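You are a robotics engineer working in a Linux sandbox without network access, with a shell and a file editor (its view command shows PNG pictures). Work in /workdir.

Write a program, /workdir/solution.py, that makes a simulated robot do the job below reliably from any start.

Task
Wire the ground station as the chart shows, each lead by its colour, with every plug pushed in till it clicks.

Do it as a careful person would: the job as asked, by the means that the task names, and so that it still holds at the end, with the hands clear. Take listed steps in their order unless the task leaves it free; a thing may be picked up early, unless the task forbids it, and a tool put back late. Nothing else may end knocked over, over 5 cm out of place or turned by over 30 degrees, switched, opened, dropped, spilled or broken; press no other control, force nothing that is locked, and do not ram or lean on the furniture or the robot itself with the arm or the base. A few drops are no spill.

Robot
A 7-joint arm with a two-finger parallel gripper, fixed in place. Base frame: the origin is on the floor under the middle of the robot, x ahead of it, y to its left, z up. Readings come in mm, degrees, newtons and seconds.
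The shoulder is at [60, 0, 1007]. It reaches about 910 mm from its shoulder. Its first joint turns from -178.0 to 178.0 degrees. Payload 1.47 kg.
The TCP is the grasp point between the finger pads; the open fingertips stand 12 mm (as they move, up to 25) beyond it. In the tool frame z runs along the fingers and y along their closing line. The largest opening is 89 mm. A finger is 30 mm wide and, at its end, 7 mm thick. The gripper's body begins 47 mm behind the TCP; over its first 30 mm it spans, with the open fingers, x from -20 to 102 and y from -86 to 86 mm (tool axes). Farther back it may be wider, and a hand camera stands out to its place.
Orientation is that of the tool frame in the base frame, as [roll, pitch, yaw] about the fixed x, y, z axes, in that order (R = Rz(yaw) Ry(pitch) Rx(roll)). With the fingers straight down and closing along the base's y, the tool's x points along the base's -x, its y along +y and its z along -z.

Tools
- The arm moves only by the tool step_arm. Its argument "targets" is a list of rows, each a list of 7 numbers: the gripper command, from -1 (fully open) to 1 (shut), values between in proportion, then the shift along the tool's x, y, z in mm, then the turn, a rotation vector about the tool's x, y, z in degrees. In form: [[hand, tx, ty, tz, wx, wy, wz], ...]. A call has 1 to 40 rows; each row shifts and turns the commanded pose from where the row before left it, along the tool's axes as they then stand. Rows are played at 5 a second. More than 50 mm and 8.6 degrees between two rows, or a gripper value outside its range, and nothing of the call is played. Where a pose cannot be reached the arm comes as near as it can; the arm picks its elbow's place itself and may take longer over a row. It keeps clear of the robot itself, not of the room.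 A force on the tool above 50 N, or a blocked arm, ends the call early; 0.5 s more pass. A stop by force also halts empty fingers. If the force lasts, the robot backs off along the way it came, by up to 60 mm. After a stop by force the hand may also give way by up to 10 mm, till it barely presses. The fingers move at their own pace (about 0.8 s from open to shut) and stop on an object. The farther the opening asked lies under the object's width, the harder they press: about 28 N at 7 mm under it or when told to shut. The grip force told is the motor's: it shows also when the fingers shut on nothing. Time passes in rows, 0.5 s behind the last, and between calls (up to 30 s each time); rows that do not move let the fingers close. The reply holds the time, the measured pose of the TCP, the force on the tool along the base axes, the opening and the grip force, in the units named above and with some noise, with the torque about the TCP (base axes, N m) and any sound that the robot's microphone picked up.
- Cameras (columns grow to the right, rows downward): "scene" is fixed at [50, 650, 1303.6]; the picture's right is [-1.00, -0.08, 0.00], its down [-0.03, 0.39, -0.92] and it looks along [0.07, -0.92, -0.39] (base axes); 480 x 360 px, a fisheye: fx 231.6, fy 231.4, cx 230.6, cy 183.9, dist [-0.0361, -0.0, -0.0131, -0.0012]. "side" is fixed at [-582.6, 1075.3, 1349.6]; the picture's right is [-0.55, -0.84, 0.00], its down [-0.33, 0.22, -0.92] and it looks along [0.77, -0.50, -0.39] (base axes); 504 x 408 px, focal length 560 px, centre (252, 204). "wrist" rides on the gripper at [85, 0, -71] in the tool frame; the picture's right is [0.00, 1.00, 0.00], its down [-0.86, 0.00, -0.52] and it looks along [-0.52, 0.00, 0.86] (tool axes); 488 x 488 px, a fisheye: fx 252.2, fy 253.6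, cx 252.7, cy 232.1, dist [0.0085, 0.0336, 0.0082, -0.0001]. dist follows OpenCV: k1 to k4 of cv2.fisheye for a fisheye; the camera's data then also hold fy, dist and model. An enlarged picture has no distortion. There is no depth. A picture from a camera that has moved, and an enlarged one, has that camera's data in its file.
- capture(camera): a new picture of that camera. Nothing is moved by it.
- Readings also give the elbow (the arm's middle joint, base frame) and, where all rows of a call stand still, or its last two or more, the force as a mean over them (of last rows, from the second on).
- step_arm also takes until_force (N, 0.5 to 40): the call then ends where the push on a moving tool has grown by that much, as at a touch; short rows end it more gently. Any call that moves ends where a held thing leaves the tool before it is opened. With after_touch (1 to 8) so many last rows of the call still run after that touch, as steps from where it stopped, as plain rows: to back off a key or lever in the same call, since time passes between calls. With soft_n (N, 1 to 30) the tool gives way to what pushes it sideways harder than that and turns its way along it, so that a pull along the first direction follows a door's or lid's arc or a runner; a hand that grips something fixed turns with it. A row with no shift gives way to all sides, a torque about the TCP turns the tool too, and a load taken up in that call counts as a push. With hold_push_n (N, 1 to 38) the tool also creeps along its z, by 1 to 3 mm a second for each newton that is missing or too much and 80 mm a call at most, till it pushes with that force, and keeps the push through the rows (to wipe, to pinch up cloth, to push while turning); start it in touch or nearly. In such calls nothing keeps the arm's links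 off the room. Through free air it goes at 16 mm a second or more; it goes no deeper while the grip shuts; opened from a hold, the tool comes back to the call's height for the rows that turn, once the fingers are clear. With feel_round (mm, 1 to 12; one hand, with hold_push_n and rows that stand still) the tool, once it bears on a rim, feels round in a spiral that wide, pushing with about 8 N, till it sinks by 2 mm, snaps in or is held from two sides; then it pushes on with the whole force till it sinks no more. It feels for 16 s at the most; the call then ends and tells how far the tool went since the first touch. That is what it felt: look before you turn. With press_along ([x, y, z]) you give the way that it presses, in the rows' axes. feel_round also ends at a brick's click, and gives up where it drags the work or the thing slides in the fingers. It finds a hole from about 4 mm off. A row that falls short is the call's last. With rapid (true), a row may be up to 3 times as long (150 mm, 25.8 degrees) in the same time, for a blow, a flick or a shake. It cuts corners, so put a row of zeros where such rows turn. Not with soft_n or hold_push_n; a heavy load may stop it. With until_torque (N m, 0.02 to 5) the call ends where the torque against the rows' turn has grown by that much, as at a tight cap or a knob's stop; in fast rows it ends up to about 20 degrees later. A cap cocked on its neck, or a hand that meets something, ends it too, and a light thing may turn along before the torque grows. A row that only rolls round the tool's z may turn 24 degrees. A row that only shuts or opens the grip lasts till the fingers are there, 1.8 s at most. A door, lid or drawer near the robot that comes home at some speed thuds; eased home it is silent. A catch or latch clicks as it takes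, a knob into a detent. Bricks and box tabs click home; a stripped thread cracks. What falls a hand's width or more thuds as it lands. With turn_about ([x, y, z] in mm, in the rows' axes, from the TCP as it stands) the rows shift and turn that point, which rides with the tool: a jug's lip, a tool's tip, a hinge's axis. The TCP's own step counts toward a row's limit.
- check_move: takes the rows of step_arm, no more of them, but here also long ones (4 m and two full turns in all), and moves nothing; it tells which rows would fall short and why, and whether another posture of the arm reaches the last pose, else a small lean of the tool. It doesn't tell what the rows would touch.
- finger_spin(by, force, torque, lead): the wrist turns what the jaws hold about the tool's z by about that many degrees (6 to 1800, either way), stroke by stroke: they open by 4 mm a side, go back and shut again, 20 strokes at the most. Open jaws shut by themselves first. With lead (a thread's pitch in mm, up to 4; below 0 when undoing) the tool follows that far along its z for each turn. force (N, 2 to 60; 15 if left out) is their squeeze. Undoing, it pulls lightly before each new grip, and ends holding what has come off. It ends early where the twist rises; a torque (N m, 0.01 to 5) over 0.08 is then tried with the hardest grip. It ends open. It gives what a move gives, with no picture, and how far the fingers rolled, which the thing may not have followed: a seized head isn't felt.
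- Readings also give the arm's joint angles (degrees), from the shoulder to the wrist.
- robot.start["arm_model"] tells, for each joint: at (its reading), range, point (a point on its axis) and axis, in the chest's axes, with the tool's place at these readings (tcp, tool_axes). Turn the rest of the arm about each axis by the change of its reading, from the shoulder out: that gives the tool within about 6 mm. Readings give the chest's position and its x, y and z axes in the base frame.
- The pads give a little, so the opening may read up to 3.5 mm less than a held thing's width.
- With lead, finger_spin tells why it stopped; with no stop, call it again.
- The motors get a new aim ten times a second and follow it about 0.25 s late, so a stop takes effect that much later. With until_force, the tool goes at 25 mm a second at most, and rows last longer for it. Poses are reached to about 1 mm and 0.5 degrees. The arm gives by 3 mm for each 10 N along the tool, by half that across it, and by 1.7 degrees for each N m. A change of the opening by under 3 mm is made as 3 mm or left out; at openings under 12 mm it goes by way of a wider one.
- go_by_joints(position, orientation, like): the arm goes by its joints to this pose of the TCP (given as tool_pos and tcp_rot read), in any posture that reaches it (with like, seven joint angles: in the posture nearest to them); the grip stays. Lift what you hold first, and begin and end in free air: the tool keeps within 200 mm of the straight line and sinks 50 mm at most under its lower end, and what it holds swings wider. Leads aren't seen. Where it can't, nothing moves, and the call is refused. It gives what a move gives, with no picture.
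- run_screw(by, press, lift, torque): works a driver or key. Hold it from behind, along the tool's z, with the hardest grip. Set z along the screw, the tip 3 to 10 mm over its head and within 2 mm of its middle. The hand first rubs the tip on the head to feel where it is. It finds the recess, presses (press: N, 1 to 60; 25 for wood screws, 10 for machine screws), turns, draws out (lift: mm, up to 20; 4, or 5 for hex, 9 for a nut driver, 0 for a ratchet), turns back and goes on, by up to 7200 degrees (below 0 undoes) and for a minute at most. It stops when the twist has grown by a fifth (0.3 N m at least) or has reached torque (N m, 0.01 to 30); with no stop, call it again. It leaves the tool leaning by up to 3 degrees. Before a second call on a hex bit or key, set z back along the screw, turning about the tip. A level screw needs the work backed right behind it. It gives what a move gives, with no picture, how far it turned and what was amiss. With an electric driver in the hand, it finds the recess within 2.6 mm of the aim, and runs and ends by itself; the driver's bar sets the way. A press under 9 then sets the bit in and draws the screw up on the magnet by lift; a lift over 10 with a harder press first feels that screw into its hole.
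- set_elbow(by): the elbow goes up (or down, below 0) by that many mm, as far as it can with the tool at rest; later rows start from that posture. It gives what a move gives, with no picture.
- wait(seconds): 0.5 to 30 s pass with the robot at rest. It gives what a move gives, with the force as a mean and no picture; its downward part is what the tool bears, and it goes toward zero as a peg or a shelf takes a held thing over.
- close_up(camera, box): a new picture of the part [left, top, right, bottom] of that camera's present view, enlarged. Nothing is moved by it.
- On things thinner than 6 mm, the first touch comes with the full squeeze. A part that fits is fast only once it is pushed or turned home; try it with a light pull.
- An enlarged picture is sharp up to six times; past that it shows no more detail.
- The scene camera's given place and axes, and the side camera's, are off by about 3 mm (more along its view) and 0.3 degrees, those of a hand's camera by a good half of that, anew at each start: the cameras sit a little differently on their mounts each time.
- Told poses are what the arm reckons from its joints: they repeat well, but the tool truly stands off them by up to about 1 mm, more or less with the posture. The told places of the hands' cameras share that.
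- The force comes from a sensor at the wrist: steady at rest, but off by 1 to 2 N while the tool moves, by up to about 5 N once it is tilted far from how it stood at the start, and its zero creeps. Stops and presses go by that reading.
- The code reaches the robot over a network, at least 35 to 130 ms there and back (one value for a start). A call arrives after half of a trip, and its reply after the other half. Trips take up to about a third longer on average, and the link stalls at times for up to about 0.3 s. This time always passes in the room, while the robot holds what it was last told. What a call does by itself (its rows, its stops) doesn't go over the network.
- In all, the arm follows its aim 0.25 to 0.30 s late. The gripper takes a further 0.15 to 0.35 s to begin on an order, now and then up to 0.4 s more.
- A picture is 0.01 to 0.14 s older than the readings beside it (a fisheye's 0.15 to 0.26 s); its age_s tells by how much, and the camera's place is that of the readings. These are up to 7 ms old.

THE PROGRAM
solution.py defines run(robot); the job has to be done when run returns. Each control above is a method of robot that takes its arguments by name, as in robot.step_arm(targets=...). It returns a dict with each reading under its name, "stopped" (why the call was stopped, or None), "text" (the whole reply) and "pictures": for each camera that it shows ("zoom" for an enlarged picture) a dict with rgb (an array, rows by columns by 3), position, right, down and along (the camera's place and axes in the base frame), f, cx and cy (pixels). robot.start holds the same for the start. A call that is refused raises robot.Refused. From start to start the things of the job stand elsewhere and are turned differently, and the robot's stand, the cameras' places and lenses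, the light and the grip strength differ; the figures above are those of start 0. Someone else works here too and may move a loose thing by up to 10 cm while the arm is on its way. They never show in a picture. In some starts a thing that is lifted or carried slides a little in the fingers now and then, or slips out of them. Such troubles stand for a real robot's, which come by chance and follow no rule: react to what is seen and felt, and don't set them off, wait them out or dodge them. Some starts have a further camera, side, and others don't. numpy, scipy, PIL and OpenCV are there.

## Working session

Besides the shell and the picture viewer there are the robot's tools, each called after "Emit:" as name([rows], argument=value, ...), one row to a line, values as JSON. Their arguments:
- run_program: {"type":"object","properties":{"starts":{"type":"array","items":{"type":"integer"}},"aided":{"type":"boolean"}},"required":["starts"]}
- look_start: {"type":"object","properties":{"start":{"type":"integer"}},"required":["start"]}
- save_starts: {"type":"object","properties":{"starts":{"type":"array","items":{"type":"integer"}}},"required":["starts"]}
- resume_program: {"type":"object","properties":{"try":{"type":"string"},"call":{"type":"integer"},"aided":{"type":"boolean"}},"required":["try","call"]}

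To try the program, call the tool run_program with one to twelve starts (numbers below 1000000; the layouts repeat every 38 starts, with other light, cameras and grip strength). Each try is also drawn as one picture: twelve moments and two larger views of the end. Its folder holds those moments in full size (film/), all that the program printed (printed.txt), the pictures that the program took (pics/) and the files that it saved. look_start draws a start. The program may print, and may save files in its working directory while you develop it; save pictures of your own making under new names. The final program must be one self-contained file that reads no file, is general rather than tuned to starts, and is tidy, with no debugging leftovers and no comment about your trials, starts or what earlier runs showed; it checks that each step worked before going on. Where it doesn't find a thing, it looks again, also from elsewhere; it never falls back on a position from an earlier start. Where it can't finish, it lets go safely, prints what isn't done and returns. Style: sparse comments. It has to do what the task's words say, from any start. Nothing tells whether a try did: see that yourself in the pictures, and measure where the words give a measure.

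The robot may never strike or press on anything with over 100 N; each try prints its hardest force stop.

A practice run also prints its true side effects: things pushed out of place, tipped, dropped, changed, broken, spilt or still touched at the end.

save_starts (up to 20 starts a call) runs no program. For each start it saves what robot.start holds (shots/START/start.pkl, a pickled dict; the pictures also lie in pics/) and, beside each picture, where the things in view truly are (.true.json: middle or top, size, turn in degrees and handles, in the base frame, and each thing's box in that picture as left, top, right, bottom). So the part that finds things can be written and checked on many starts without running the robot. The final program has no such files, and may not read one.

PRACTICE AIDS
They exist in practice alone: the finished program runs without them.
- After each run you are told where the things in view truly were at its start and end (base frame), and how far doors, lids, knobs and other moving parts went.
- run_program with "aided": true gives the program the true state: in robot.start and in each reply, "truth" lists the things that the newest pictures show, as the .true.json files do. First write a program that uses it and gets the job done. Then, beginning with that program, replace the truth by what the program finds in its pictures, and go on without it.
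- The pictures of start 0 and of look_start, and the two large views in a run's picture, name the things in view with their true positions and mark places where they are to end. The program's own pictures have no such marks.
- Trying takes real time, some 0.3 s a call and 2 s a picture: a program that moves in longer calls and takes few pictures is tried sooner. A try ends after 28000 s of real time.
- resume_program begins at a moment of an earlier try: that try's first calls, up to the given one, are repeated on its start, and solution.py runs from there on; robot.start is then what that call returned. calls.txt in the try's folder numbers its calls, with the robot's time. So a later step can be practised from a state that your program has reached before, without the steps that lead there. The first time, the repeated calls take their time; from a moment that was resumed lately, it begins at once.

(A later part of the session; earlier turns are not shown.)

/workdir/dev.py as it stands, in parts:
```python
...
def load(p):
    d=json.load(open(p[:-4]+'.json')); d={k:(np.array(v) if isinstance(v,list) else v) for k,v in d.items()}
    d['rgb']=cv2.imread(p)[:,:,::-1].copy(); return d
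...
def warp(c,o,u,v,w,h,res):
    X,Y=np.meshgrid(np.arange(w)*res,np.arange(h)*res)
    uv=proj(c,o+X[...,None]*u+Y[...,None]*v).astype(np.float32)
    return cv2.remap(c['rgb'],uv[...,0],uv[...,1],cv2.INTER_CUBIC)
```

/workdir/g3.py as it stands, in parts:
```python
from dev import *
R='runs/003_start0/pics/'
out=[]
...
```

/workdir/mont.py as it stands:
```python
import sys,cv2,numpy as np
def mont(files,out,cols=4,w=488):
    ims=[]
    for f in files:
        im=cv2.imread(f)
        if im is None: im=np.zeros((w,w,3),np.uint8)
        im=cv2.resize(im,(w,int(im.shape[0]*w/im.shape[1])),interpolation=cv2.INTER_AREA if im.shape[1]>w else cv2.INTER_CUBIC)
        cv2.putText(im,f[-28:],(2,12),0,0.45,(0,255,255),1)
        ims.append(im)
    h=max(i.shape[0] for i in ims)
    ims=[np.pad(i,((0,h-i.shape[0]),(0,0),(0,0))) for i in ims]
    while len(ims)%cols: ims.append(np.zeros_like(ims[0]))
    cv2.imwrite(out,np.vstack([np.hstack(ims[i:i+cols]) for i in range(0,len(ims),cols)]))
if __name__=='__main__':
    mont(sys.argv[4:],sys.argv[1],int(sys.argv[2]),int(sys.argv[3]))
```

```bash
cd /workdir; R=runs/004_start0; cut -c1-230 $R/printed.txt | head -62; python3 mont.py /tmp/a.png 5 390 $(ls $R/pics/*.png | grep -v 000_)
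```

```text
 want [ 237.9  414.7 1000. ] 2.0 [237.4, 414.9, 1000.0] [179.9, 0.3, 139.9] F [0.0, 0.0, 0.1] M [-0.01, 0.0, 0.0] w 88.8 0.0 [57, -5, 9, 117, 0, 68, -74] None []
 want [194.4 626.6 800. ] 4.4 [192.9, 626.5, 800.6] [-180.0, -0.3, 130.3] F [0.1, 0.1, 0.1] M [-0.01, 0.0, 0.0] w 26.5 0.1 [71, 44, 10, 82, -8, 55, -48] None []
touch want [194.4 626.6 760. ] 7.2 [194.2, 626.9, 774.8] [180.0, -0.3, 129.8] F [-0.1, -0.2, 0.8] M [0.01, -0.01, -0.01] w 26.5 0.8 [71, 46, 10, 82, -8, 52, -47] stopped in row 11: the force on the tool changed by as much as was a
 8.4 [194.2, 626.9, 774.8] [180.0, -0.3, 129.8] F [0.0, -0.3, 0.2] M [0.01, -0.01, 0.0] w 26.5 0.0 [71, 46, 10, 82, -8, 52, -47] None ['mean force: [-0.01, -0.12, 0.43]']
 want [194.4 626.6 800. ] 9.4 [195.3, 626.6, 799.9] [-179.8, 0.1, 129.8] F [0.3, 0.1, 0.0] M [-0.01, 0.04, 0.0] w 26.5 0.1 [71, 44, 10, 81, -8, 55, -47] None []
 want [194.4 626.6 800. ] 10.4 [194.0, 626.6, 799.8] [-179.7, 0.1, 130.3] F [0.2, 0.1, -0.1] M [-0.01, 0.03, -0.01] w 13.2 0.0 [71, 44, 10, 81, -8, 55, -48] None []
touch want [194.4 626.6 760. ] 13.2 [194.3, 626.5, 774.8] [179.6, 0.0, 130.3] F [-0.2, -0.4, 0.9] M [0.0, 0.0, -0.01] w 13.2 0.6 [71, 46, 10, 82, -9, 52, -47] stopped in row 11: the force on the tool changed by as much as was aske
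 14.4 [194.4, 626.5, 774.8] [179.6, 0.0, 130.3] F [0.1, -0.1, 0.3] M [0.01, 0.01, 0.0] w 13.2 0.1 [71, 46, 10, 82, -9, 52, -47] None ['mean force: [-0.04, -0.12, 0.46]']
 want [194.4 626.6 800. ] 15.4 [193.7, 626.6, 800.8] [-180.0, 0.0, 129.8] F [0.0, -0.1, -0.1] M [0.02, -0.01, -0.01] w 13.2 0.1 [70, 44, 10, 81, -9, 55, -47] None []
 want [241.1 456.4 850. ] 20.8 [241.7, 456.4, 848.6] [179.9, 0.2, -50.1] F [-0.1, 0.1, 0.0] M [-0.01, -0.02, 0.0] w 28.4 0.0 [89, 14, -22, 122, 8, 46, 113] None []
 want [241.1 456.4 790. ] 22.1 [241.2, 455.7, 789.2] [-179.9, -0.3, -49.9] F [0.1, 0.1, 0.0] M [-0.01, 0.01, -0.01] w 28.4 0.1 [90, 21, -22, 124, 13, 37, 109] None []
 want [241.1 456.4 776.5] 23.6 [241.0, 457.2, 777.1] [179.8, 0.1, -49.9] F [0.0, 0.1, 0.0] M [-0.02, 0.0, 0.0] w 28.4 0.2 [89, 23, -21, 123, 14, 36, 108] None []
shut 25.6 [240.9, 457.2, 777.1] [179.8, 0.1, -49.9] F [0.1, 0.3, 0.1] M [-0.04, 0.02, -0.01] w 12.7 28.0 [89, 23, -21, 123, 14, 36, 108] None ['mean force: [0.21, 0.19, 0.05]']
 want [241.1 456.4 820. ] 27.5 [240.5, 456.1, 819.8] [179.8, 0.1, -49.9] F [0.2, -0.1, -0.3] M [0.01, 0.02, 0.0] w 12.7 27.9 [91, 17, -23, 123, 10, 42, 111] None []
 want [343.9 416.6 815. ] 30.8 [344.4, 416.0, 815.9] [-180.0, -0.2, 44.8] F [0.1, 0.2, -0.2] M [-0.03, 0.0, -0.01] w 12.7 27.8 [67, 19, -12, 120, 6, 41, 7] None []
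 want [365.8 438.7 810. ] 33.1 [365.4, 438.7, 809.7] [-180.0, -0.2, 45.2] F [0.1, 0.1, -0.2] M [-0.01, 0.0, -0.01] w 12.7 28.0 [66, 24, -11, 113, 7, 43, 5] None ['mean force: [0.21, 0.05, -0.3]']
push 34.4 [366.6, 440.0, 809.6] [-180.0, -0.1, 45.2] F [0.3, 0.1, -0.3] M [0.0, 0.04, -0.01] w 12.7 28.2 [66, 25, -11, 112, 7, 43, 5] None ['mean force: [0.16, 0.07, -0.23]']
push 35.6 [366.5, 439.9, 809.7] [-180.0, -0.2, 45.2] F [0.1, 0.1, -0.3] M [0.0, 0.0, -0.01] w 12.7 27.8 [66, 25, -11, 112, 7, 43, 5] None ['mean force: [0.12, 0.11, -0.28]']
push 36.8 [367.1, 441.1, 809.7] [-180.0, -0.2, 45.2] F [0.1, 0.3, -0.5] M [-0.04, 0.01, -0.02] w 12.7 27.7 [66, 25, -11, 112, 7, 44, 5] None ['mean force: [0.09, 0.11, -0.25]']
push 38.0 [368.1, 442.2, 809.5] [-180.0, -0.1, 45.2] F [-0.6, -0.4, -0.3] M [-0.01, 0.0, -0.01] w 12.7 28.3 [66, 25, -11, 112, 7, 44, 5] None ['mean force: [-0.44, -0.3, -0.13]']
push 39.2 [368.1, 442.2, 809.5] [-180.0, -0.1, 45.2] F [-0.8, -0.5, -0.4] M [-0.02, 0.02, -0.01] w 12.7 27.6 [66, 25, -11, 112, 7, 44, 5] None ['mean force: [-0.72, -0.43, -0.38]']
push 40.4 [368.5, 442.7, 809.5] [180.0, 0.0, 45.2] F [-1.7, -1.7, 0.7] M [-0.06, 0.02, -0.01] w 12.7 28.3 [66, 25, -11, 111, 7, 44, 5] None ['mean force: [-1.75, -1.74, 0.66]']
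push 41.6 [368.6, 442.7, 809.6] [-180.0, 0.1, 45.3] F [-4.2, -3.6, 2.1] M [-0.08, 0.04, 0.0] w 12.7 27.7 [66, 26, -11, 111, 7, 44, 5] None ['mean force: [-4.06, -3.67, 2.02]']
push 42.9 [368.5, 442.7, 809.5] [179.9, 0.2, 45.2] F [-4.9, -5.6, 2.9] M [-0.08, 0.04, -0.03] w 12.7 27.7 [66, 26, -11, 111, 7, 44, 5] None ['mean force: [-4.81, -5.55, 2.82]']
push 44.0 [368.6, 442.7, 809.5] [-180.0, 0.3, 45.3] F [-6.4, -6.6, 3.6] M [-0.08, 0.06, -0.01] w 12.7 27.8 [65, 26, -11, 111, 7, 44, 5] None ['mean force: [-6.33, -6.5, 3.54]']
push 45.3 [368.6, 442.8, 809.6] [179.9, 0.5, 45.3] F [-8.6, -9.3, 5.0] M [-0.13, 0.08, -0.02] w 12.7 28.1 [65, 26, -11, 111, 7, 45, 5] None ['mean force: [-8.53, -9.22, 4.97]']
push 46.5 [368.6, 442.8, 809.7] [179.9, 0.7, 45.2] F [-10.6, -11.7, 6.2] M [-0.19, 0.1, -0.03] w 12.7 28.1 [65, 26, -11, 110, 7, 45, 5] None ['mean force: [-10.48, -11.8, 6.29]']
push 47.7 [368.6, 442.8, 809.7] [179.9, 0.7, 45.2] F [-10.5, -11.9, 6.4] M [-0.16, 0.12, -0.04] w 12.7 28.1 [65, 26, -11, 110, 7, 45, 5] None ['mean force: [-10.54, -11.87, 6.29]']
push 48.9 [368.7, 442.9, 809.8] [179.9, 0.9, 45.2] F [-12.6, -14.3, 7.6] M [-0.2, 0.12, -0.05] w 12.7 28.0 [65, 26, -11, 110, 7, 45, 5] None ['mean force: [-12.5, -14.4, 7.68]']
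push 50.1 [368.7, 443.0, 809.9] [179.9, 1.0, 45.2] F [-14.4, -17.0, 9.2] M [-0.2, 0.16, -0.06] w 12.7 27.3 [65, 26, -11, 110, 7, 46, 5] None ['mean force: [-14.44, -16.83, 9.15]']
push 51.3 [368.8, 443.0, 809.9] [179.9, 1.1, 45.3] F [-16.0, -17.6, 9.8] M [-0.23, 0.16, -0.05] w 12.7 27.6 [65, 26, -11, 110, 7, 46, 5] None ['mean force: [-15.73, -17.55, 9.69]']
push 52.5 [368.8, 443.1, 809.9] [179.8, 1.2, 45.2] F [-16.5, -19.3, 10.7] M [-0.26, 0.16, -0.07] w 12.7 27.9 [65, 26, -11, 110, 7, 46, 5] None ['mean force: [-16.5, -19.31, 10.56]']
push 53.7 [369.5, 443.7, 808.8] [179.8, 1.4, 45.2] F [-16.9, -20.1, 9.7] M [-0.24, 0.19, -0.08] w 12.7 27.6 [65, 27, -11, 109, 7, 46, 5] None ['mean force: [-17.01, -19.97, 9.88]']
push 54.9 [369.6, 443.9, 808.2] [179.8, 1.4, 45.2] F [-17.3, -20.3, 9.5] M [-0.26, 0.17, -0.07] w 12.7 28.0 [65, 27, -11, 109, 7, 46, 5] None ['mean force: [-17.22, -20.38, 9.63]']
push 56.1 [370.1, 444.0, 807.4] [179.8, 1.5, 45.3] F [-17.8, -20.4, 9.2] M [-0.22, 0.23, -0.05] w 12.7 28.0 [65, 27, -11, 109, 7, 46, 5] None ['mean force: [-18.06, -20.27, 9.22]']
open 59.0 [370.5, 444.5, 807.9] [179.8, 1.5, 45.3] F [0.0, 0.1, 0.0] M [-0.01, -0.01, 0.0] w 25.6 0.1 [65, 27, -11, 109, 7, 46, 5] None ['mean force: [-0.09, 0.0, 0.08]']
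 want [370.5 444.5 897.9] 60.4 [376.9, 450.6, 899.9] [-180.0, -1.7, 45.4] F [0.3, 0.2, -0.1] M [-0.02, 0.02, 0.0] w 25.6 0.0 [65, 18, -11, 106, 4, 55, 7] None []
[{'name': 'red lead', 'centre': [269.0, 423.0, 761.0], 'corners': [[182.0, 460.0, 756.0], [339.0, 418.0, 775.0], [357.0, 433.0, 781.0], [182.0, 460.0, 756.0]], 'top_z': 781.0}, {'name': 'red plug', 'centre': [166.0, 475.0, 756.0],
 want [169.3 471.9 850. ] 63.7 [169.1, 472.1, 849.7] [179.9, -0.3, 137.0] F [0.2, 0.1, 0.0] M [-0.01, 0.03, -0.01] w 28.8 0.1 [68, 12, 9, 123, -2, 45, -58] None []
 want [169.3 471.9 790. ] 65.0 [169.2, 471.5, 790.7] [-179.9, 0.0, 136.9] F [0.2, 0.0, 0.1] M [0.0, 0.01, 0.0] w 28.8 0.1 [71, 19, 6, 125, -3, 36, -58] None []
 want [169.3 471.9 776.5] 66.5 [168.9, 471.8, 777.2] [-179.9, 0.0, 136.9] F [0.0, -0.1, 0.0] M [0.02, -0.01, 0.0] w 28.8 0.1 [71, 20, 6, 125, -3, 34, -58] None []
shut 68.5 [168.9, 471.8, 777.3] [-179.9, -0.1, 136.9] F [0.2, 0.1, 0.3] M [0.0, 0.02, 0.0] w 12.7 28.0 [71, 20, 6, 125, -3, 34, -58] None ['mean force: [0.15, 0.11, 0.04]']
 want [169.3 471.9 820. ] 70.4 [169.7, 472.5, 819.6] [-179.9, -0.1, 136.9] F [0.0, 0.0, -0.4] M [0.0, 0.01, -0.01] w 12.7 27.9 [71, 15, 6, 124, -2, 41, -58] None []
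 want [281.4 478.5 815. ] 73.8 [281.5, 479.1, 814.8] [179.6, -0.1, 45.7] F [-0.2, 0.0, -0.4] M [0.02, -0.04, 0.0] w 12.7 27.8 [75, 23, -11, 114, 5, 44, 16] None []
 want [303.2 500.6 810. ] 76.1 [303.3, 500.5, 809.9] [-179.7, 0.0, 45.3] F [-0.1, 0.0, -0.3] M [0.01, -0.01, 0.0] w 12.7 27.8 [73, 28, -10, 107, 7, 46, 14] None ['mean force: [-0.05, 0.07, -0.24]']
push 77.4 [303.3, 500.6, 809.9] [-179.7, 0.0, 45.3] F [-0.2, -0.1, -0.3] M [0.03, -0.02, 0.0] w 12.7 28.3 [73, 28, -10, 107, 7, 46, 14] None ['mean force: [-0.06, 0.03, -0.28]']
push 78.6 [304.1, 501.5, 809.9] [-179.7, 0.0, 45.3] F [0.0, 0.1, -0.3] M [0.0, 0.0, -0.01] w 12.7 28.0 [73, 28, -10, 107, 7, 46, 14] None ['mean force: [-0.02, 0.1, -0.26]']
push 79.8 [305.3, 502.5, 809.4] [-179.7, 0.0, 45.3] F [0.1, 0.0, -0.2] M [0.01, 0.01, -0.01] w 12.7 27.9 [73, 28, -10, 106, 7, 46, 14] None ['mean force: [0.04, 0.05, -0.23]']
push 81.0 [306.1, 503.0, 809.8] [-179.7, 0.0, 45.3] F [0.0, 0.0, -0.1] M [0.01, 0.0, 0.0] w 12.7 27.9 [73, 28, -10, 106, 7, 46, 14] None ['mean force: [-0.01, 0.02, -0.25]']
push 82.2 [306.3, 504.0, 809.7] [-179.7, 0.1, 45.3] F [-1.3, -0.5, -0.1] M [-0.03, 0.04, 0.01] w 12.7 28.2 [73, 29, -10, 106, 7, 46, 14] None ['mean force: [-0.95, -0.39, -0.05]']
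push 83.4 [307.0, 504.4, 809.5] [-179.7, 0.2, 45.3] F [-2.1, -2.0, 0.0] M [-0.04, 0.04, 0.0] w 12.7 28.2 [73, 29, -10, 106, 7, 46, 14] None ['mean force: [-1.99, -1.59, 0.02]']
push 84.6 [307.0, 504.4, 809.6] [-179.8, 0.3, 45.3] F [-2.5, -2.4, -0.7] M [-0.07, 0.05, 0.0] w 12.7 27.4 [72, 29, -10, 105, 7, 46, 14] None ['mean force: [-2.43, -2.33, -0.66]']
push 85.8 [307.2, 504.9, 809.7] [-179.8, 0.4, 45.3] F [-3.9, -4.4, 0.3] M [-0.09, 0.05, -0.01] w 12.7 27.8 [72, 29, -10, 105, 7, 47, 14] None ['mean force: [-3.83, -4.36, 0.24]']
push 87.0 [307.2, 504.9, 809.7] [-179.8, 0.4, 45.3] F [-3.8, -4.3, 0.2] M [-0.08, 0.07, -0.02] w 12.7 28.2 [72, 29, -10, 105, 7, 47, 14] None ['mean force: [-3.85, -4.34, 0.24]']
push 88.2 [307.1, 505.0, 809.9] [-179.8, 0.5, 45.3] F [-6.2, -7.1, 2.8] M [-0.07, 0.07, -0.02] w 12.7 28.0 [72, 29, -10, 105, 7, 47, 14] None ['mean force: [-6.13, -6.99, 2.76]']
push 89.4 [307.1, 505.1, 809.9] [-179.8, 0.7, 45.3] F [-7.8, -9.8, 4.2] M [-0.11, 0.09, -0.04] w 12.7 28.1 [72, 29, -10, 105, 7, 47, 14] None ['mean force: [-7.85, -9.66, 4.18]']
push 90.6 [307.1, 505.2, 810.0] [-179.9, 0.9, 45.3] F [-9.3, -12.3, 5.6] M [-0.15, 0.14, -0.05] w 12.7 28.2 [72, 30, -10, 104, 7, 48, 14] None ['mean force: [-9.4, -12.01, 5.46]']
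push 91.8 [307.1, 505.2, 810.0] [-179.9, 0.9, 45.3] F [-9.7, -12.1, 5.6] M [-0.17, 0.08, -0.05] w 12.7 28.4 [72, 30, -10, 104, 7, 48, 14] None ['mean force: [-9.58, -12.24, 5.56]']
push 93.0 [307.2, 505.3, 810.1] [-179.9, 1.0, 45.3] F [-11.3, -15.0, 7.1] M [-0.19, 0.13, -0.07] w 12.7 27.8 [72, 30, -10, 104, 7, 48, 14] None ['mean force: [-11.43, -15.0, 7.08]']
push 94.2 [307.2, 505.3, 810.1] [-179.9, 1.1, 45.4] F [-12.8, -15.7, 7.7] M [-0.23, 0.13, -0.06] w 12.7 28.0 [72, 30, -10, 104, 7, 48, 14] None ['mean force: [-12.75, -15.82, 7.63]']
push 95.5 [307.2, 505.4, 810.2] [-180.0, 1.2, 45.3] F [-13.5, -17.9, 8.5] M [-0.23, 0.11, -0.09] w 12.7 27.4 [72, 30, -10, 104, 7, 48, 14] None ['mean force: [-13.37, -17.83, 8.55]']
push 96.7 [307.2, 505.5, 810.2] [-180.0, 1.4, 45.3] F [-15.2, -20.6, 10.0] M [-0.29, 0.15, -0.11] w 12.7 27.8 [72, 30, -10, 103, 7, 48, 14] None ['mean force: [-15.17, -20.58, 9.96]']
```

View /tmp/a.png

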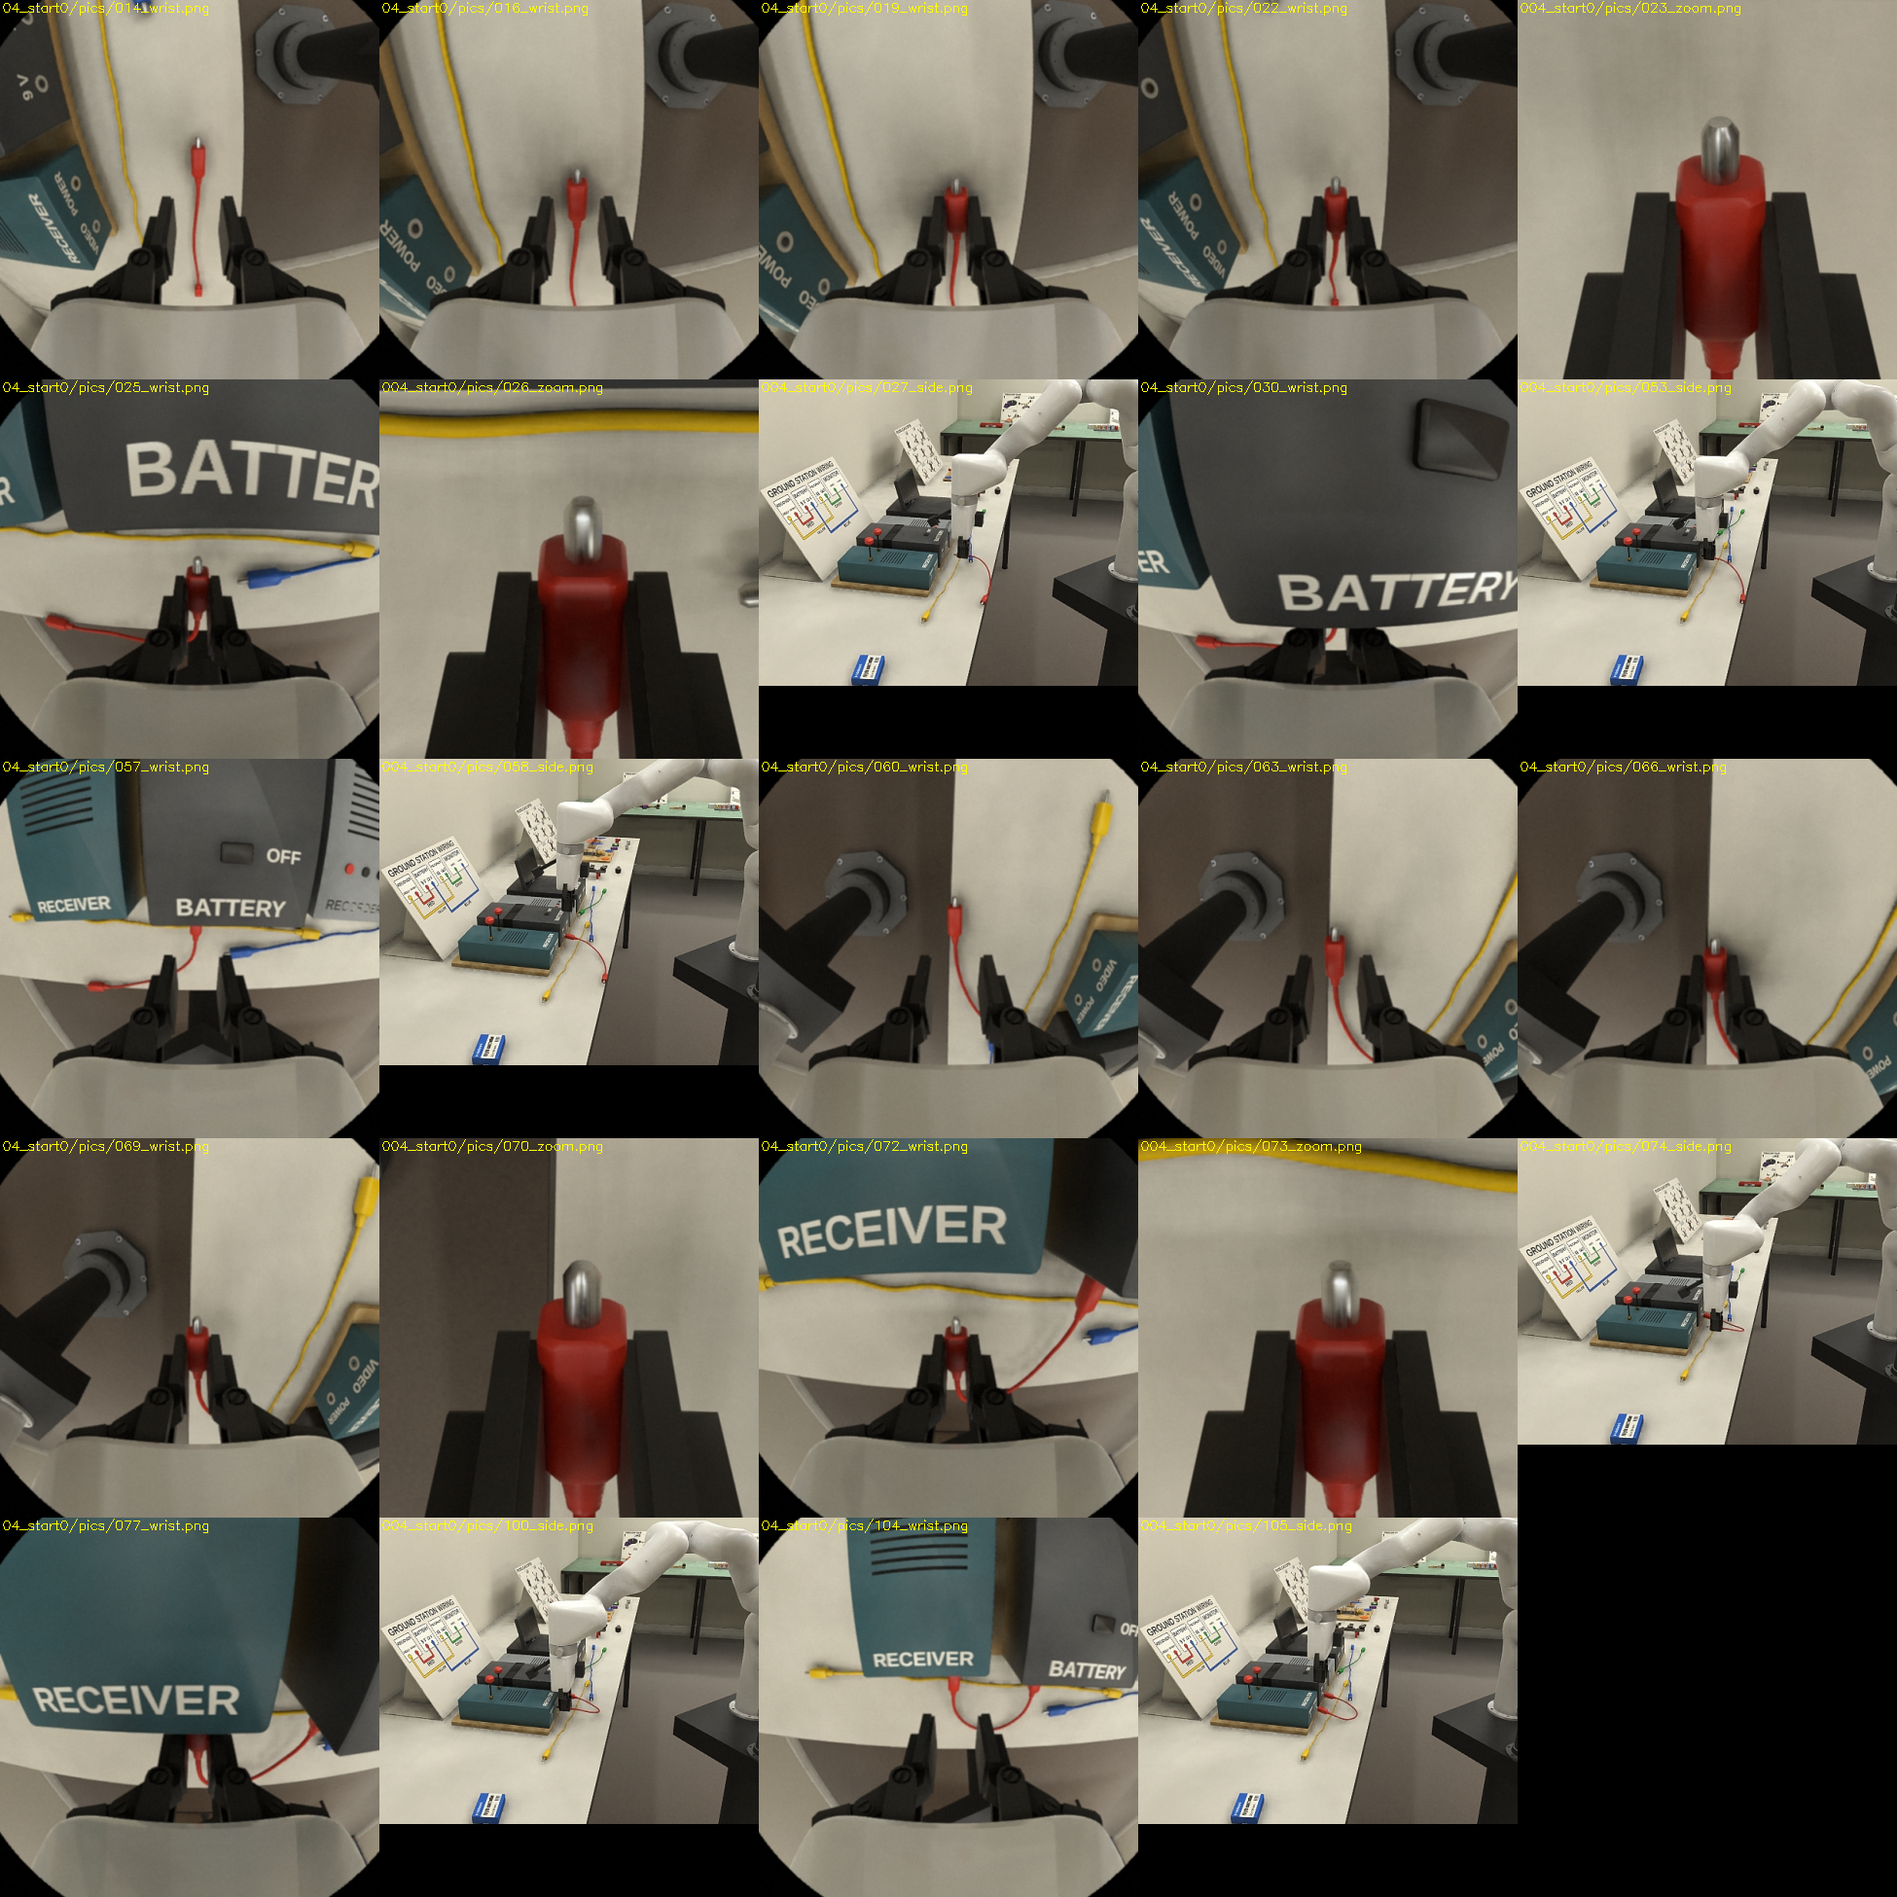

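```bash
cd /workdir; sed -n 20,32p runs/004_start0/calls.txt; cat > proto_head.py <<'E'
import numpy as np, cv2, pickle
from scipy.spatial.transform import Rotation as Rot
def rz(a): return Rot.from_euler('z',a,degrees=True).as_matrix()
def ry(a): return Rot.from_euler('y',a,degrees=True).as_matrix()
DOWN=np.diag([1.,-1,-1])
SX=[-266,-214,-126,-74,9,61,160,240]
class B:
    def __init__(s,robot): s.robot=robot;s.r=robot.start;s.g=-1;s.O=np.zeros(3);s.S=np.eye(3);s.cmd=s.pose() if 'tool_pos' in s.r else None
    def pose(s): return np.array(s.r['tool_pos']),Rot.from_euler('xyz',s.r['tcp_rot'],degrees=True).as_matrix()
    def loc(s,p): return np.round(s.S.T@(p-s.O),1)
    def show(s,tag=''):
        r=s.r;extra=[l for l in r['text'].split('\n') if not l.startswith(('time_s','tool_pos','tcp_rot','contact_f','moment','grip_w','finger_f','joint','elbow','chest','mean force'))]
        print(tag,r['time_s'],'cmd',s.loc(s.cmd[0]),'at',s.loc(r['tool_pos']),r['tcp_rot'],'F',np.round(s.S.T@r.get('mean force',r['contact_force']),1),'w',r['grip_width'],extra)
    def step(s,rows,tag='',quiet=False,**k):
        s.r=s.robot.step_arm(targets=[[float(x) for x in r] for r in rows],**k)
        p,R=s.cmd
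        for r in rows: p=p+R@np.array(r[1:4]);R=R@Rot.from_rotvec(r[4:],degrees=True).as_matrix()
        s.cmd=(p,R)
        if s.r['stopped'] or 'hold_push_n' in k: s.cmd=s.pose()
        if not quiet: s.show(tag)
    def width(s,w): s.g=float(np.clip(1-2*w/89,-1,1))
    def go(s,p,R,v=40,hold=1,tag='',**k):
        p0,R0=s.cmd; w=Rot.from_matrix(R0.T@R).as_rotvec()
        n=int(max(1,np.ceil(np.linalg.norm(p-p0)/v),np.ceil(np.degrees(np.linalg.norm(w))/8)))
        rows=[];Rc=R0
        for i in range(n):
            rows.append([s.g,*(Rc.T@(p-p0)/n),*np.degrees(w/n)]);Rc=Rc@Rot.from_rotvec(w/n).as_matrix()
        rows+=[[s.g,0,0,0,0,0,0]]*hold
        s.step(rows,tag,**k)
    def snap(s,cam='wrist'): 
        r=s.robot.capture(camera=cam);s.truth=r.get('truth');return r
E
cat proto_head.py > solution.py; cat >> solution.py <<'E'
def run(robot):
    b=B(robot);b.g=1
    O=b.O=np.array([577,473,0.]);S=b.S=rz(-44.7)
    def W(x,y,z): return O+S@np.array([x,y,z])
    R=rz(45.3)@DOWN
    b.cmd=(W(-126,-173,810),R)
    for dx,dz in [(0,0),(0,1),(0,2),(0,3),(0,-1),(0,-2),(-1,1),(-2,1),(1,1),(2,1),(-3,1),(3,1)]:
        b.go(W(-126+dx,-173,810+dz),R,hold=2,tag='pre %s %s'%(dx,dz))
        b.go(W(-126+dx,-163,810+dz),R,v=1.5,hold=2,until_force=3,tag='     push')
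        b.go(W(-126+dx,-175,810+dz),R,hold=1,quiet=True)
E
```

```text
20 30.8 s step_arm
21 30.9 s capture
22 31.0 s close_up
23 31.1 s capture
24 33.1 s step_arm
25 33.2 s capture
26 34.4 s step_arm
27 35.6 s step_arm
28 36.8 s step_arm
29 38.0 s step_arm
30 39.2 s step_arm
31 40.4 s step_arm
32 41.6 s step_arm
```

Emit:
resume_program(try="runs/004_start0", call=24, aided=true)

```text
start 0: the program ran to its end; ended at 81 s after 36 calls; force stops 0; side effects: red lead b is still touched; picture: runs/005_start0/film.png
truly, at the start (base frame, mm): red lead middle [167.0, 548.0, 754.0]; red plug middle [86.0, 639.0, 756.0], turned 40.0 degrees; red plug middle [244.0, 453.0, 756.0], turned -140.0 degrees; yellow lead middle [321.0, 479.0, 753.0]; yellow plug middle [178.0, 646.0, 756.0], turned 41.0 degrees; yellow plug middle [467.0, 316.0, 756.0], turned -139.0 degrees; green lead middle [622.0, 164.0, 755.0]; green plug middle [563.0, 273.0, 757.0], turned 28.0 degrees; green plug middle [698.0, 65.0, 757.0], turned -140.0 degrees; blue lead middle [563.0, 227.0, 753.0]; blue plug middle [376.0, 365.0, 756.0], turned 53.0 degrees; ground station middle [577.0, 473.0, 848.0], turned -45.0 degrees
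truly, at the end (base frame, mm): red lead middle [293.0, 367.0, 749.0]; red plug middle [254.0, 330.0, 649.0], turned 137.0 degrees; red plug middle [371.0, 439.0, 791.0], turned -45.0 degrees; yellow lead middle [320.0, 479.0, 753.0]; yellow plug middle [178.0, 646.0, 757.0], turned 41.0 degrees; yellow plug middle [467.0, 316.0, 757.0], turned -139.0 degrees; green lead middle [622.0, 164.0, 755.0]; green plug middle [563.0, 273.0, 757.0], turned 28.0 degrees; green plug middle [698.0, 65.0, 757.0], turned -140.0 degrees; blue lead middle [563.0, 227.0, 753.0]; blue plug middle [376.0, 365.0, 756.0], turned 53.0 degrees; ground station middle [577.0, 473.0, 848.0], turned -45.0 degrees; wiring chart middle [709.0, 717.0, 883.0], turned -46.0 degrees
8] at [-125.5 -169.8  807.8] [180.0, 0.1, 45.3] F [-0.  -0.7  0.1] w 12.7 ["stopped in row 5: the force on the tool changed by as much as was asked; the commanded pose now lies on the row's line, as far along as the tool got"]
pre -1 1 58.2 cmd [-127. -173.  811.] at [-127.1 -172.9  811.2] [180.0, 0.1, 45.3] F [ 0.   0.  -0.3] w 12.7 []
     push 60.0 cmd [-127.  -167.2  810.8] at [-127.  -167.2  810.8] [180.0, 0.0, 45.2] F [ 0.6  1.7 -1.2] w 12.7 ["stopped in row 6: the force on the tool changed by as much as was asked; the commanded pose now lies on the row's line, as far along as the tool got"]
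pre -2 1 62.2 cmd [-128. -173.  811.] at [-128.6 -173.1  811.1] [180.0, 0.1, 45.3] F [ 0.1 -0.  -0.2] w 12.7 []
     push 64.1 cmd [-127.7 -168.2  810.8] at [-127.7 -168.2  810.8] [-180.0, 0.0, 45.2] F [ 0.7  0.7 -0.5] w 12.7 ["stopped in row 6: the force on the tool changed by as much as was asked; the commanded pose now lies on the row's line, as far along as the tool got"]
pre 1 1 66.3 cmd [-125. -173.  811.] at [-125.7 -173.6  811.8] [180.0, 0.1, 45.3] F [ 0.  -0.1 -0.2] w 12.7 []
     push 68.2 cmd [-125.9 -167.6  811. ] at [-125.9 -167.6  811. ] [-179.9, 0.2, 45.4] F [-1.1  1.1 -0.7] w 12.7 ["stopped in row 7: the force on the tool changed by as much as was asked; the commanded pose now lies on the row's line, as far along as the tool got"]
pre 2 1 70.4 cmd [-124. -173.  811.] at [-124.1 -173.6  811.7] [179.7, -0.1, 45.4] F [ 0.   0.  -0.3] w 12.7 []
     push 72.1 cmd [-124.  -169.6  811.2] at [-124.  -169.6  811.2] [179.8, -0.1, 45.4] F [-0.4 -0.4 -0.2] w 12.7 ["stopped in row 6: the force on the tool changed by as much as was asked; the commanded pose now lies on the row's line, as far along as the tool got"]
pre -3 1 74.4 cmd [-129. -173.  811.] at [-128.5 -172.8  811.1] [179.9, -0.4, 45.1] F [ 0.  -0.2 -0.2] w 12.7 []
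     push 76.2 cmd [-128.  -168.2  810.7] at [-128.  -168.2  810.7] [179.9, -0.4, 45.0] F [ 0.7  0.4 -0.6] w 12.7 ["stopped in row 6: the force on the tool changed by as much as was asked; the commanded pose now lies on the row's line, as far along as the tool got"]
pre 3 1 78.4 cmd [-123. -173.  811.] at [-123.7 -173.4  811.8] [-179.8, 0.0, 45.6] F [-0.   0.  -0.2] w 12.7 []
     push 80.0 cmd [-123.9 -169.6  811.4] at [-123.9 -169.6  811.4] [-179.8, 0.0, 45.6] F [-0.2 -0.4 -0.1] w 12.7 ["stopped in row 5: the force on the tool changed by as much as was asked; the commanded pose now lies on the row's line, as far along as the tool got"]
```

```bash
cd /workdir; cut -c1-130 runs/005_start0/printed.txt
```

```text
pre 0 0 34.3 cmd [-126. -173.  810.] at [-126.3 -173.1  809.9] [180.0, -0.2, 45.2] F [ 0.1  0.1 -0.3] w 12.7 []
     push 36.1 cmd [-126.4 -168.6  809.1] at [-126.4 -168.6  809.1] [180.0, -0.1, 45.2] F [ 0.1 -0.2 -0.2] w 12.7 ["stopped in row
pre 0 1 38.3 cmd [-126. -173.  811.] at [-126.2 -173.3  811.3] [-180.0, -0.1, 45.7] F [-0.1  0.2 -0.3] w 12.7 []
     push 40.3 cmd [-126.6 -166.6  810.3] at [-126.6 -166.6  810.3] [-180.0, -0.1, 45.7] F [-0.5  0.5 -0.6] w 12.7 ["stopped in ro
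pre 0 2 42.5 cmd [-126. -173.  812.] at [-126.  -173.8  813. ] [-180.0, -0.1, 45.2] F [-0.1  0.3 -0.2] w 12.7 []
     push 44.3 cmd [-126.3 -168.8  812.1] at [-126.3 -168.8  812.1] [180.0, 0.1, 45.3] F [-0.5  0.9 -0.8] w 12.7 ["stopped in row 
pre 0 3 46.5 cmd [-126. -173.  813.] at [-125.7 -173.1  814.3] [180.0, 0.1, 45.3] F [-0.   0.3 -0.2] w 12.7 []
     push 48.2 cmd [-125.6 -169.5  813.6] at [-125.6 -169.5  813.6] [180.0, 0.1, 45.3] F [-0.2 -0.2 -0.3] w 12.7 ["stopped in row 
pre 0 -1 50.4 cmd [-126. -173.  809.] at [-125.9 -172.9  809.8] [180.0, 0.1, 45.3] F [ 0.   0.3 -0.3] w 12.7 []
     push 52.1 cmd [-125.9 -168.5  809.4] at [-125.9 -168.5  809.4] [180.0, 0.0, 45.3] F [-0.7  0.7 -0.1] w 12.7 ["stopped in row 
pre 0 -2 54.3 cmd [-126. -173.  808.] at [-126.1 -173.4  807.6] [180.0, 0.1, 45.3] F [-0.1  0.3 -0.2] w 12.7 []
     push 56.0 cmd [-125.5 -169.8  807.8] at [-125.5 -169.8  807.8] [180.0, 0.1, 45.3] F [-0.  -0.7  0.1] w 12.7 ["stopped in row 
pre -1 1 58.2 cmd [-127. -173.  811.] at [-127.1 -172.9  811.2] [180.0, 0.1, 45.3] F [ 0.   0.  -0.3] w 12.7 []
     push 60.0 cmd [-127.  -167.2  810.8] at [-127.  -167.2  810.8] [180.0, 0.0, 45.2] F [ 0.6  1.7 -1.2] w 12.7 ["stopped in row 
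pre -2 1 62.2 cmd [-128. -173.  811.] at [-128.6 -173.1  811.1] [180.0, 0.1, 45.3] F [ 0.1 -0.  -0.2] w 12.7 []
     push 64.1 cmd [-127.7 -168.2  810.8] at [-127.7 -168.2  810.8] [-180.0, 0.0, 45.2] F [ 0.7  0.7 -0.5] w 12.7 ["stopped in row
pre 1 1 66.3 cmd [-125. -173.  811.] at [-125.7 -173.6  811.8] [180.0, 0.1, 45.3] F [ 0.  -0.1 -0.2] w 12.7 []
     push 68.2 cmd [-125.9 -167.6  811. ] at [-125.9 -167.6  811. ] [-179.9, 0.2, 45.4] F [-1.1  1.1 -0.7] w 12.7 ["stopped in row
pre 2 1 70.4 cmd [-124. -173.  811.] at [-124.1 -173.6  811.7] [179.7, -0.1, 45.4] F [ 0.   0.  -0.3] w 12.7 []
     push 72.1 cmd [-124.  -169.6  811.2] at [-124.  -169.6  811.2] [179.8, -0.1, 45.4] F [-0.4 -0.4 -0.2] w 12.7 ["stopped in row
pre -3 1 74.4 cmd [-129. -173.  811.] at [-128.5 -172.8  811.1] [179.9, -0.4, 45.1] F [ 0.  -0.2 -0.2] w 12.7 []
     push 76.2 cmd [-128.  -168.2  810.7] at [-128.  -168.2  810.7] [179.9, -0.4, 45.0] F [ 0.7  0.4 -0.6] w 12.7 ["stopped in row
pre 3 1 78.4 cmd [-123. -173.  811.] at [-123.7 -173.4  811.8] [-179.8, 0.0, 45.6] F [-0.   0.  -0.2] w 12.7 []
     push 80.0 cmd [-123.9 -169.6  811.4] at [-123.9 -169.6  811.4] [-179.8, 0.0, 45.6] F [-0.2 -0.4 -0.1] w 12.7 ["stopped in row
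```

```bash
cd /workdir; cat proto_head.py > solution.py; cat >> solution.py <<'E'
def run(robot):
    b=B(robot);b.g=1
    O=b.O=np.array([577,473,0.]);S=b.S=rz(-44.7)
    def W(x,y,z): return O+S@np.array([x,y,z])
    R=rz(45.3)@DOWN
    b.cmd=(W(-126,-173,810),R)
    b.go(W(-126.5,-172,811),R,hold=2)
    for i in range(14):
        b.step([[1,1.5,0,0,0,0,0]]+[[1,0,0,0,0,0,0]]*2,'push')
        if np.linalg.norm(b.r['contact_force'])>30: break
    print([t for t in robot.capture(camera='side')['truth'] if t['name']=='red plug'])
    for i in range(14):
        b.step([[1,-2.5,0,0,0,0,0]]+[[1,0,0,0,0,0,0]]*2,'pull')
        if b.loc(b.r['tool_pos'])[1]<-171: break
    for dx,dz in [(2,-1.5)]:
        b.go(W(-126.5+dx,-173,810.5+dz),R,hold=2)
        b.go(W(-126.5+dx,-163,810.5+dz),R,v=1.5,hold=2,until_force=3,tag='touch')
        b.step([[1,0,0,0,0,0,0]]*10,'feel',hold_push_n=25,feel_round=4,press_along=[1,0,0])
        print([t for t in robot.capture(camera='side')['truth'] if t['name']=='red plug'])
E
```

```text
(no output)
```

Emit:
resume_program(try="runs/004_start0", call=24, aided=true)

```text
start 0: the program ran to its end; ended at 69 s after 29 calls; force stops 0; side effects: red lead b is still touched; picture: runs/006_start0/film.png
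truly, at the start (base frame, mm): red lead middle [167.0, 548.0, 754.0]; red plug middle [86.0, 639.0, 756.0], turned 40.0 degrees; red plug middle [244.0, 453.0, 756.0], turned -140.0 degrees; yellow lead middle [321.0, 479.0, 753.0]; yellow plug middle [178.0, 646.0, 756.0], turned 41.0 degrees; yellow plug middle [467.0, 316.0, 756.0], turned -139.0 degrees; green lead middle [622.0, 164.0, 755.0]; green plug middle [563.0, 273.0, 757.0], turned 28.0 degrees; green plug middle [698.0, 65.0, 757.0], turned -140.0 degrees; blue lead middle [563.0, 227.0, 753.0]; blue plug middle [376.0, 365.0, 756.0], turned 53.0 degrees; ground station middle [577.0, 473.0, 848.0], turned -45.0 degrees
truly, at the end (base frame, mm): red lead middle [300.0, 373.0, 755.0]; red plug middle [257.0, 325.0, 664.0], turned 141.0 degrees; yellow lead middle [320.0, 479.0, 753.0]; yellow plug middle [178.0, 646.0, 757.0], turned 41.0 degrees; yellow plug middle [467.0, 316.0, 757.0], turned -139.0 degrees; green lead middle [622.0, 164.0, 755.0]; green plug middle [563.0, 273.0, 757.0], turned 28.0 degrees; green plug middle [698.0, 65.0, 757.0], turned -140.0 degrees; blue lead middle [563.0, 227.0, 753.0]; blue plug middle [376.0, 365.0, 756.0], turned 53.0 degrees; ground station middle [577.0, 473.0, 848.0], turned -45.0 degrees; wiring chart middle [709.0, 717.0, 883.0], turned -46.0 degrees
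  5.5] w 12.7 []
push 50.0 cmd [-126.5 -152.5  811. ] at [-127.3 -159.8  810.6] [179.9, 0.8, 45.2] F [  1.3 -20.1   7.6] w 12.7 []
push 51.2 cmd [-126.5 -151.   811. ] at [-127.3 -159.7  810.7] [179.8, 1.0, 45.2] F [  1.6 -23.2   9. ] w 12.7 []
[{'name': 'red plug', 'centre': [168.0, 473.0, 757.0], 'size': [13.0, 13.0, 48.0], 'yaw': 52.0, 'tilt': 91, 'foot_top_z': [749.0, 764.0]}, {'name': 'red plug', 'centre': [378.0, 452.0, 790.0], 'size': [13.0, 13.0, 48.0], 'yaw': -45.0, 'tilt': 90, 'foot_top_z': [783.0, 797.0]}]
pull 52.5 cmd [-126.5 -153.5  811. ] at [-127.2 -159.8  810.6] [179.9, 0.9, 45.2] F [  0.8 -16.6   6.1] w 12.7 []
pull 53.7 cmd [-126.5 -156.   811. ] at [-127.2 -159.9  810.5] [179.9, 0.6, 45.2] F [  1.  -11.4   3.8] w 12.7 []
pull 54.9 cmd [-126.5 -158.5  811. ] at [-127.1 -160.1  810.3] [-180.0, 0.2, 45.2] F [ 0.3 -4.9  0.9] w 12.7 []
pull 56.1 cmd [-126.5 -161.   811. ] at [-127.2 -160.2  810.2] [179.9, -0.2, 45.1] F [ 0.9  0.7 -1.2] w 12.7 []
pull 57.3 cmd [-126.5 -163.5  811. ] at [-127.1 -160.4  810.1] [180.0, -0.5, 45.2] F [ 0.3  7.1 -3.8] w 12.7 []
pull 58.5 cmd [-126.5 -166.   811. ] at [-126.9 -163.   810.1] [180.0, -0.4, 45.1] F [ 0.8  8.1 -4.3] w 12.7 []
pull 59.7 cmd [-126.5 -168.5  811. ] at [-127.7 -168.   810.4] [-180.0, -0.2, 45.2] F [ 0.8  3.4 -1.2] w 12.7 ['heard: pop']
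pull 60.9 cmd [-126.5 -171.   811. ] at [-126.7 -170.8  810.4] [-180.0, -0.2, 45.2] F [-0.   0.2 -0.3] w 12.7 []
pull 62.1 cmd [-126.5 -173.5  811. ] at [-127.3 -173.5  810.1] [-180.0, -0.2, 45.2] F [ 0.1  0.3 -0.2] w 12.7 []
 63.3 cmd [-124.5 -173.   809. ] at [-125.7 -173.2  808.9] [-180.0, -0.1, 45.2] F [ 0.1  0.2 -0.2] w 12.7 []
touch 65.0 cmd [-125.1 -169.3  808.7] at [-125.1 -169.3  808.7] [-180.0, -0.1, 45.2] F [-0.  -0.4 -0.2] w 12.7 ["stopped in row 5: the force on the tool changed by as much as was asked; the commanded pose now lies on the row's line, as far along as the tool got"]
feel 68.7 cmd [-126.9 -158.9  811. ] at [-126.9 -158.9  811. ] [-179.8, 3.1, 45.6] F [-0.5 -9.8  3. ] w 12.7 ['the tool went since the first touch: [6.4, 7.9, 2.4]', 'heard: snap', 'stopped in row 10: it sank and bears again, or is held from two sides; the commanded pose is now the measured one']
[{'name': 'red plug', 'centre': [257.0, 325.0, 664.0], 'size': [13.0, 13.0, 48.0], 'yaw': 141.0, 'tilt': 12, 'foot_top_z': [638.0, 689.0]}, {'name': 'red plug', 'centre': [378.0, 452.0, 790.0], 'size': [13.0, 13.0, 48.0], 'yaw': -44.0, 'tilt': 90, 'foot_top_z': [783.0, 797.0]}]
```

```bash
cd /workdir; cut -c1-330 runs/006_start0/printed.txt | head -20
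```

```text
 34.3 cmd [-126.5 -172.   811. ] at [-127.3 -172.3  810.7] [180.0, -0.2, 45.2] F [ 0.1  0.2 -0.3] w 12.7 []
push 35.5 cmd [-126.5 -170.5  811. ] at [-127.3 -171.   810.6] [180.0, -0.2, 45.2] F [-0.   0.2 -0.3] w 12.7 []
push 36.7 cmd [-126.5 -169.   811. ] at [-127.4 -169.5  810.5] [180.0, -0.1, 45.2] F [ 0.2 -0.  -0.2] w 12.7 []
push 37.9 cmd [-126.5 -167.5  811. ] at [-127.2 -168.1  810. ] [180.0, 0.0, 45.2] F [-0.  -1.4 -0.2] w 12.7 []
push 39.1 cmd [-126.5 -166.   811. ] at [-127.  -166.9  810.5] [180.0, 0.0, 45.2] F [ 0.3 -2.9 -0.3] w 12.7 []
push 40.3 cmd [-126.5 -164.5  811. ] at [-126.9 -166.4  810.5] [180.0, 0.0, 45.2] F [ 0.2 -4.2  0.6] w 12.7 []
push 41.5 cmd [-126.5 -163.   811. ] at [-127.  -165.1  810.6] [180.0, 0.1, 45.2] F [ 0.5 -6.1  1.1] w 12.7 []
push 42.7 cmd [-126.5 -161.5  811. ] at [-127.  -164.4  810.5] [179.9, 0.2, 45.2] F [ 0.7 -7.9  1.8] w 12.7 []
push 44.0 cmd [-126.5 -160.   811. ] at [-126.9 -162.4  810.7] [179.9, 0.2, 45.2] F [ 0.8 -7.6  1.8] w 12.7 []
push 45.1 cmd [-126.5 -158.5  811. ] at [-127.1 -161.   810.7] [179.9, 0.2, 45.2] F [ 0.8 -7.7  2.2] w 12.7 ['heard: snap']
push 46.4 cmd [-126.5 -157.   811. ] at [-127.2 -160.1  810.6] [179.9, 0.3, 45.2] F [ 0.8 -9.3  3.1] w 12.7 []
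push 47.6 cmd [-126.5 -155.5  811. ] at [-127.2 -160.1  810.6] [179.9, 0.5, 45.1] F [  1.  -11.3   4. ] w 12.7 []
push 48.8 cmd [-126.5 -154.   811. ] at [-127.3 -160.   810.6] [179.9, 0.5, 45.1] F [  1.4 -15.    5.5] w 12.7 []
push 50.0 cmd [-126.5 -152.5  811. ] at [-127.3 -159.8  810.6] [179.9, 0.8, 45.2] F [  1.3 -20.1   7.6] w 12.7 []
push 51.2 cmd [-126.5 -151.   811. ] at [-127.3 -159.7  810.7] [179.8, 1.0, 45.2] F [  1.6 -23.2   9. ] w 12.7 []
[{'name': 'red plug', 'centre': [168.0, 473.0, 757.0], 'size': [13.0, 13.0, 48.0], 'yaw': 52.0, 'tilt': 91, 'foot_top_z': [749.0, 764.0]}, {'name': 'red plug', 'centre': [378.0, 452.0, 790.0], 'size': [13.0, 13.0, 48.0], 'yaw': -45.0, 'tilt': 90, 'foot_top_z': [783.0, 797.0]}]
pull 52.5 cmd [-126.5 -153.5  811. ] at [-127.2 -159.8  810.6] [179.9, 0.9, 45.2] F [  0.8 -16.6   6.1] w 12.7 []
pull 53.7 cmd [-126.5 -156.   811. ] at [-127.2 -159.9  810.5] [179.9, 0.6, 45.2] F [  1.  -11.4   3.8] w 12.7 []
pull 54.9 cmd [-126.5 -158.5  811. ] at [-127.1 -160.1  810.3] [-180.0, 0.2, 45.2] F [ 0.3 -4.9  0.9] w 12.7 []
pull 56.1 cmd [-126.5 -161.   811. ] at [-127.2 -160.2  810.2] [179.9, -0.2, 45.1] F [ 0.9  0.7 -1.2] w 12.7 []
```

```bash
cd /workdir; cat > g4.py <<'E'
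from dev import *
R='runs/003_start0/pics/'
O=np.array([577,473,0.]);S=rz(-44.7)
out=[]
for n,z in [('002_wrist',824),('033_wrist',836)]:
    c=load(R+n+'.png')
    im=warp(c,O+S@np.array([-350,200,z]),S[:,0],-S[:,1],1400,800,1/2)
    for x in range(-300,301,50): cv2.line(im,((x+350)*2,0),((x+350)*2,800),(255,0,0));cv2.putText(im,str(x),((x+350)*2,22),0,.5,(255,0,0))
    for y in range(-150,200,50): cv2.line(im,(0,(200-y)*2),(1400,(200-y)*2),(255,0,0));cv2.putText(im,str(y),(0,(200-y)*2),0,.5,(255,0,0))
    out.append(im)
c=load(R+'004_wrist.png')
im=warp(c,O+S@np.array([-350,-140,860]),S[:,0],np.array([0,0,-1.]),1400,240,1/2)
for x in range(-300,301,50): cv2.line(im,((x+350)*2,0),((x+350)*2,800),(255,0,0));cv2.putText(im,str(x),((x+350)*2,22),0,.5,(255,0,0))
for z in range(750,851,10): cv2.putText(im,'-'+str(z),(0,(860-z)*2+4),0,.4,(255,0,0))
out.append(im)
cv2.imwrite('/tmp/a.png',np.vstack(out)[:,:,::-1])
E
python3 g4.py
```

```text
(no output)
```

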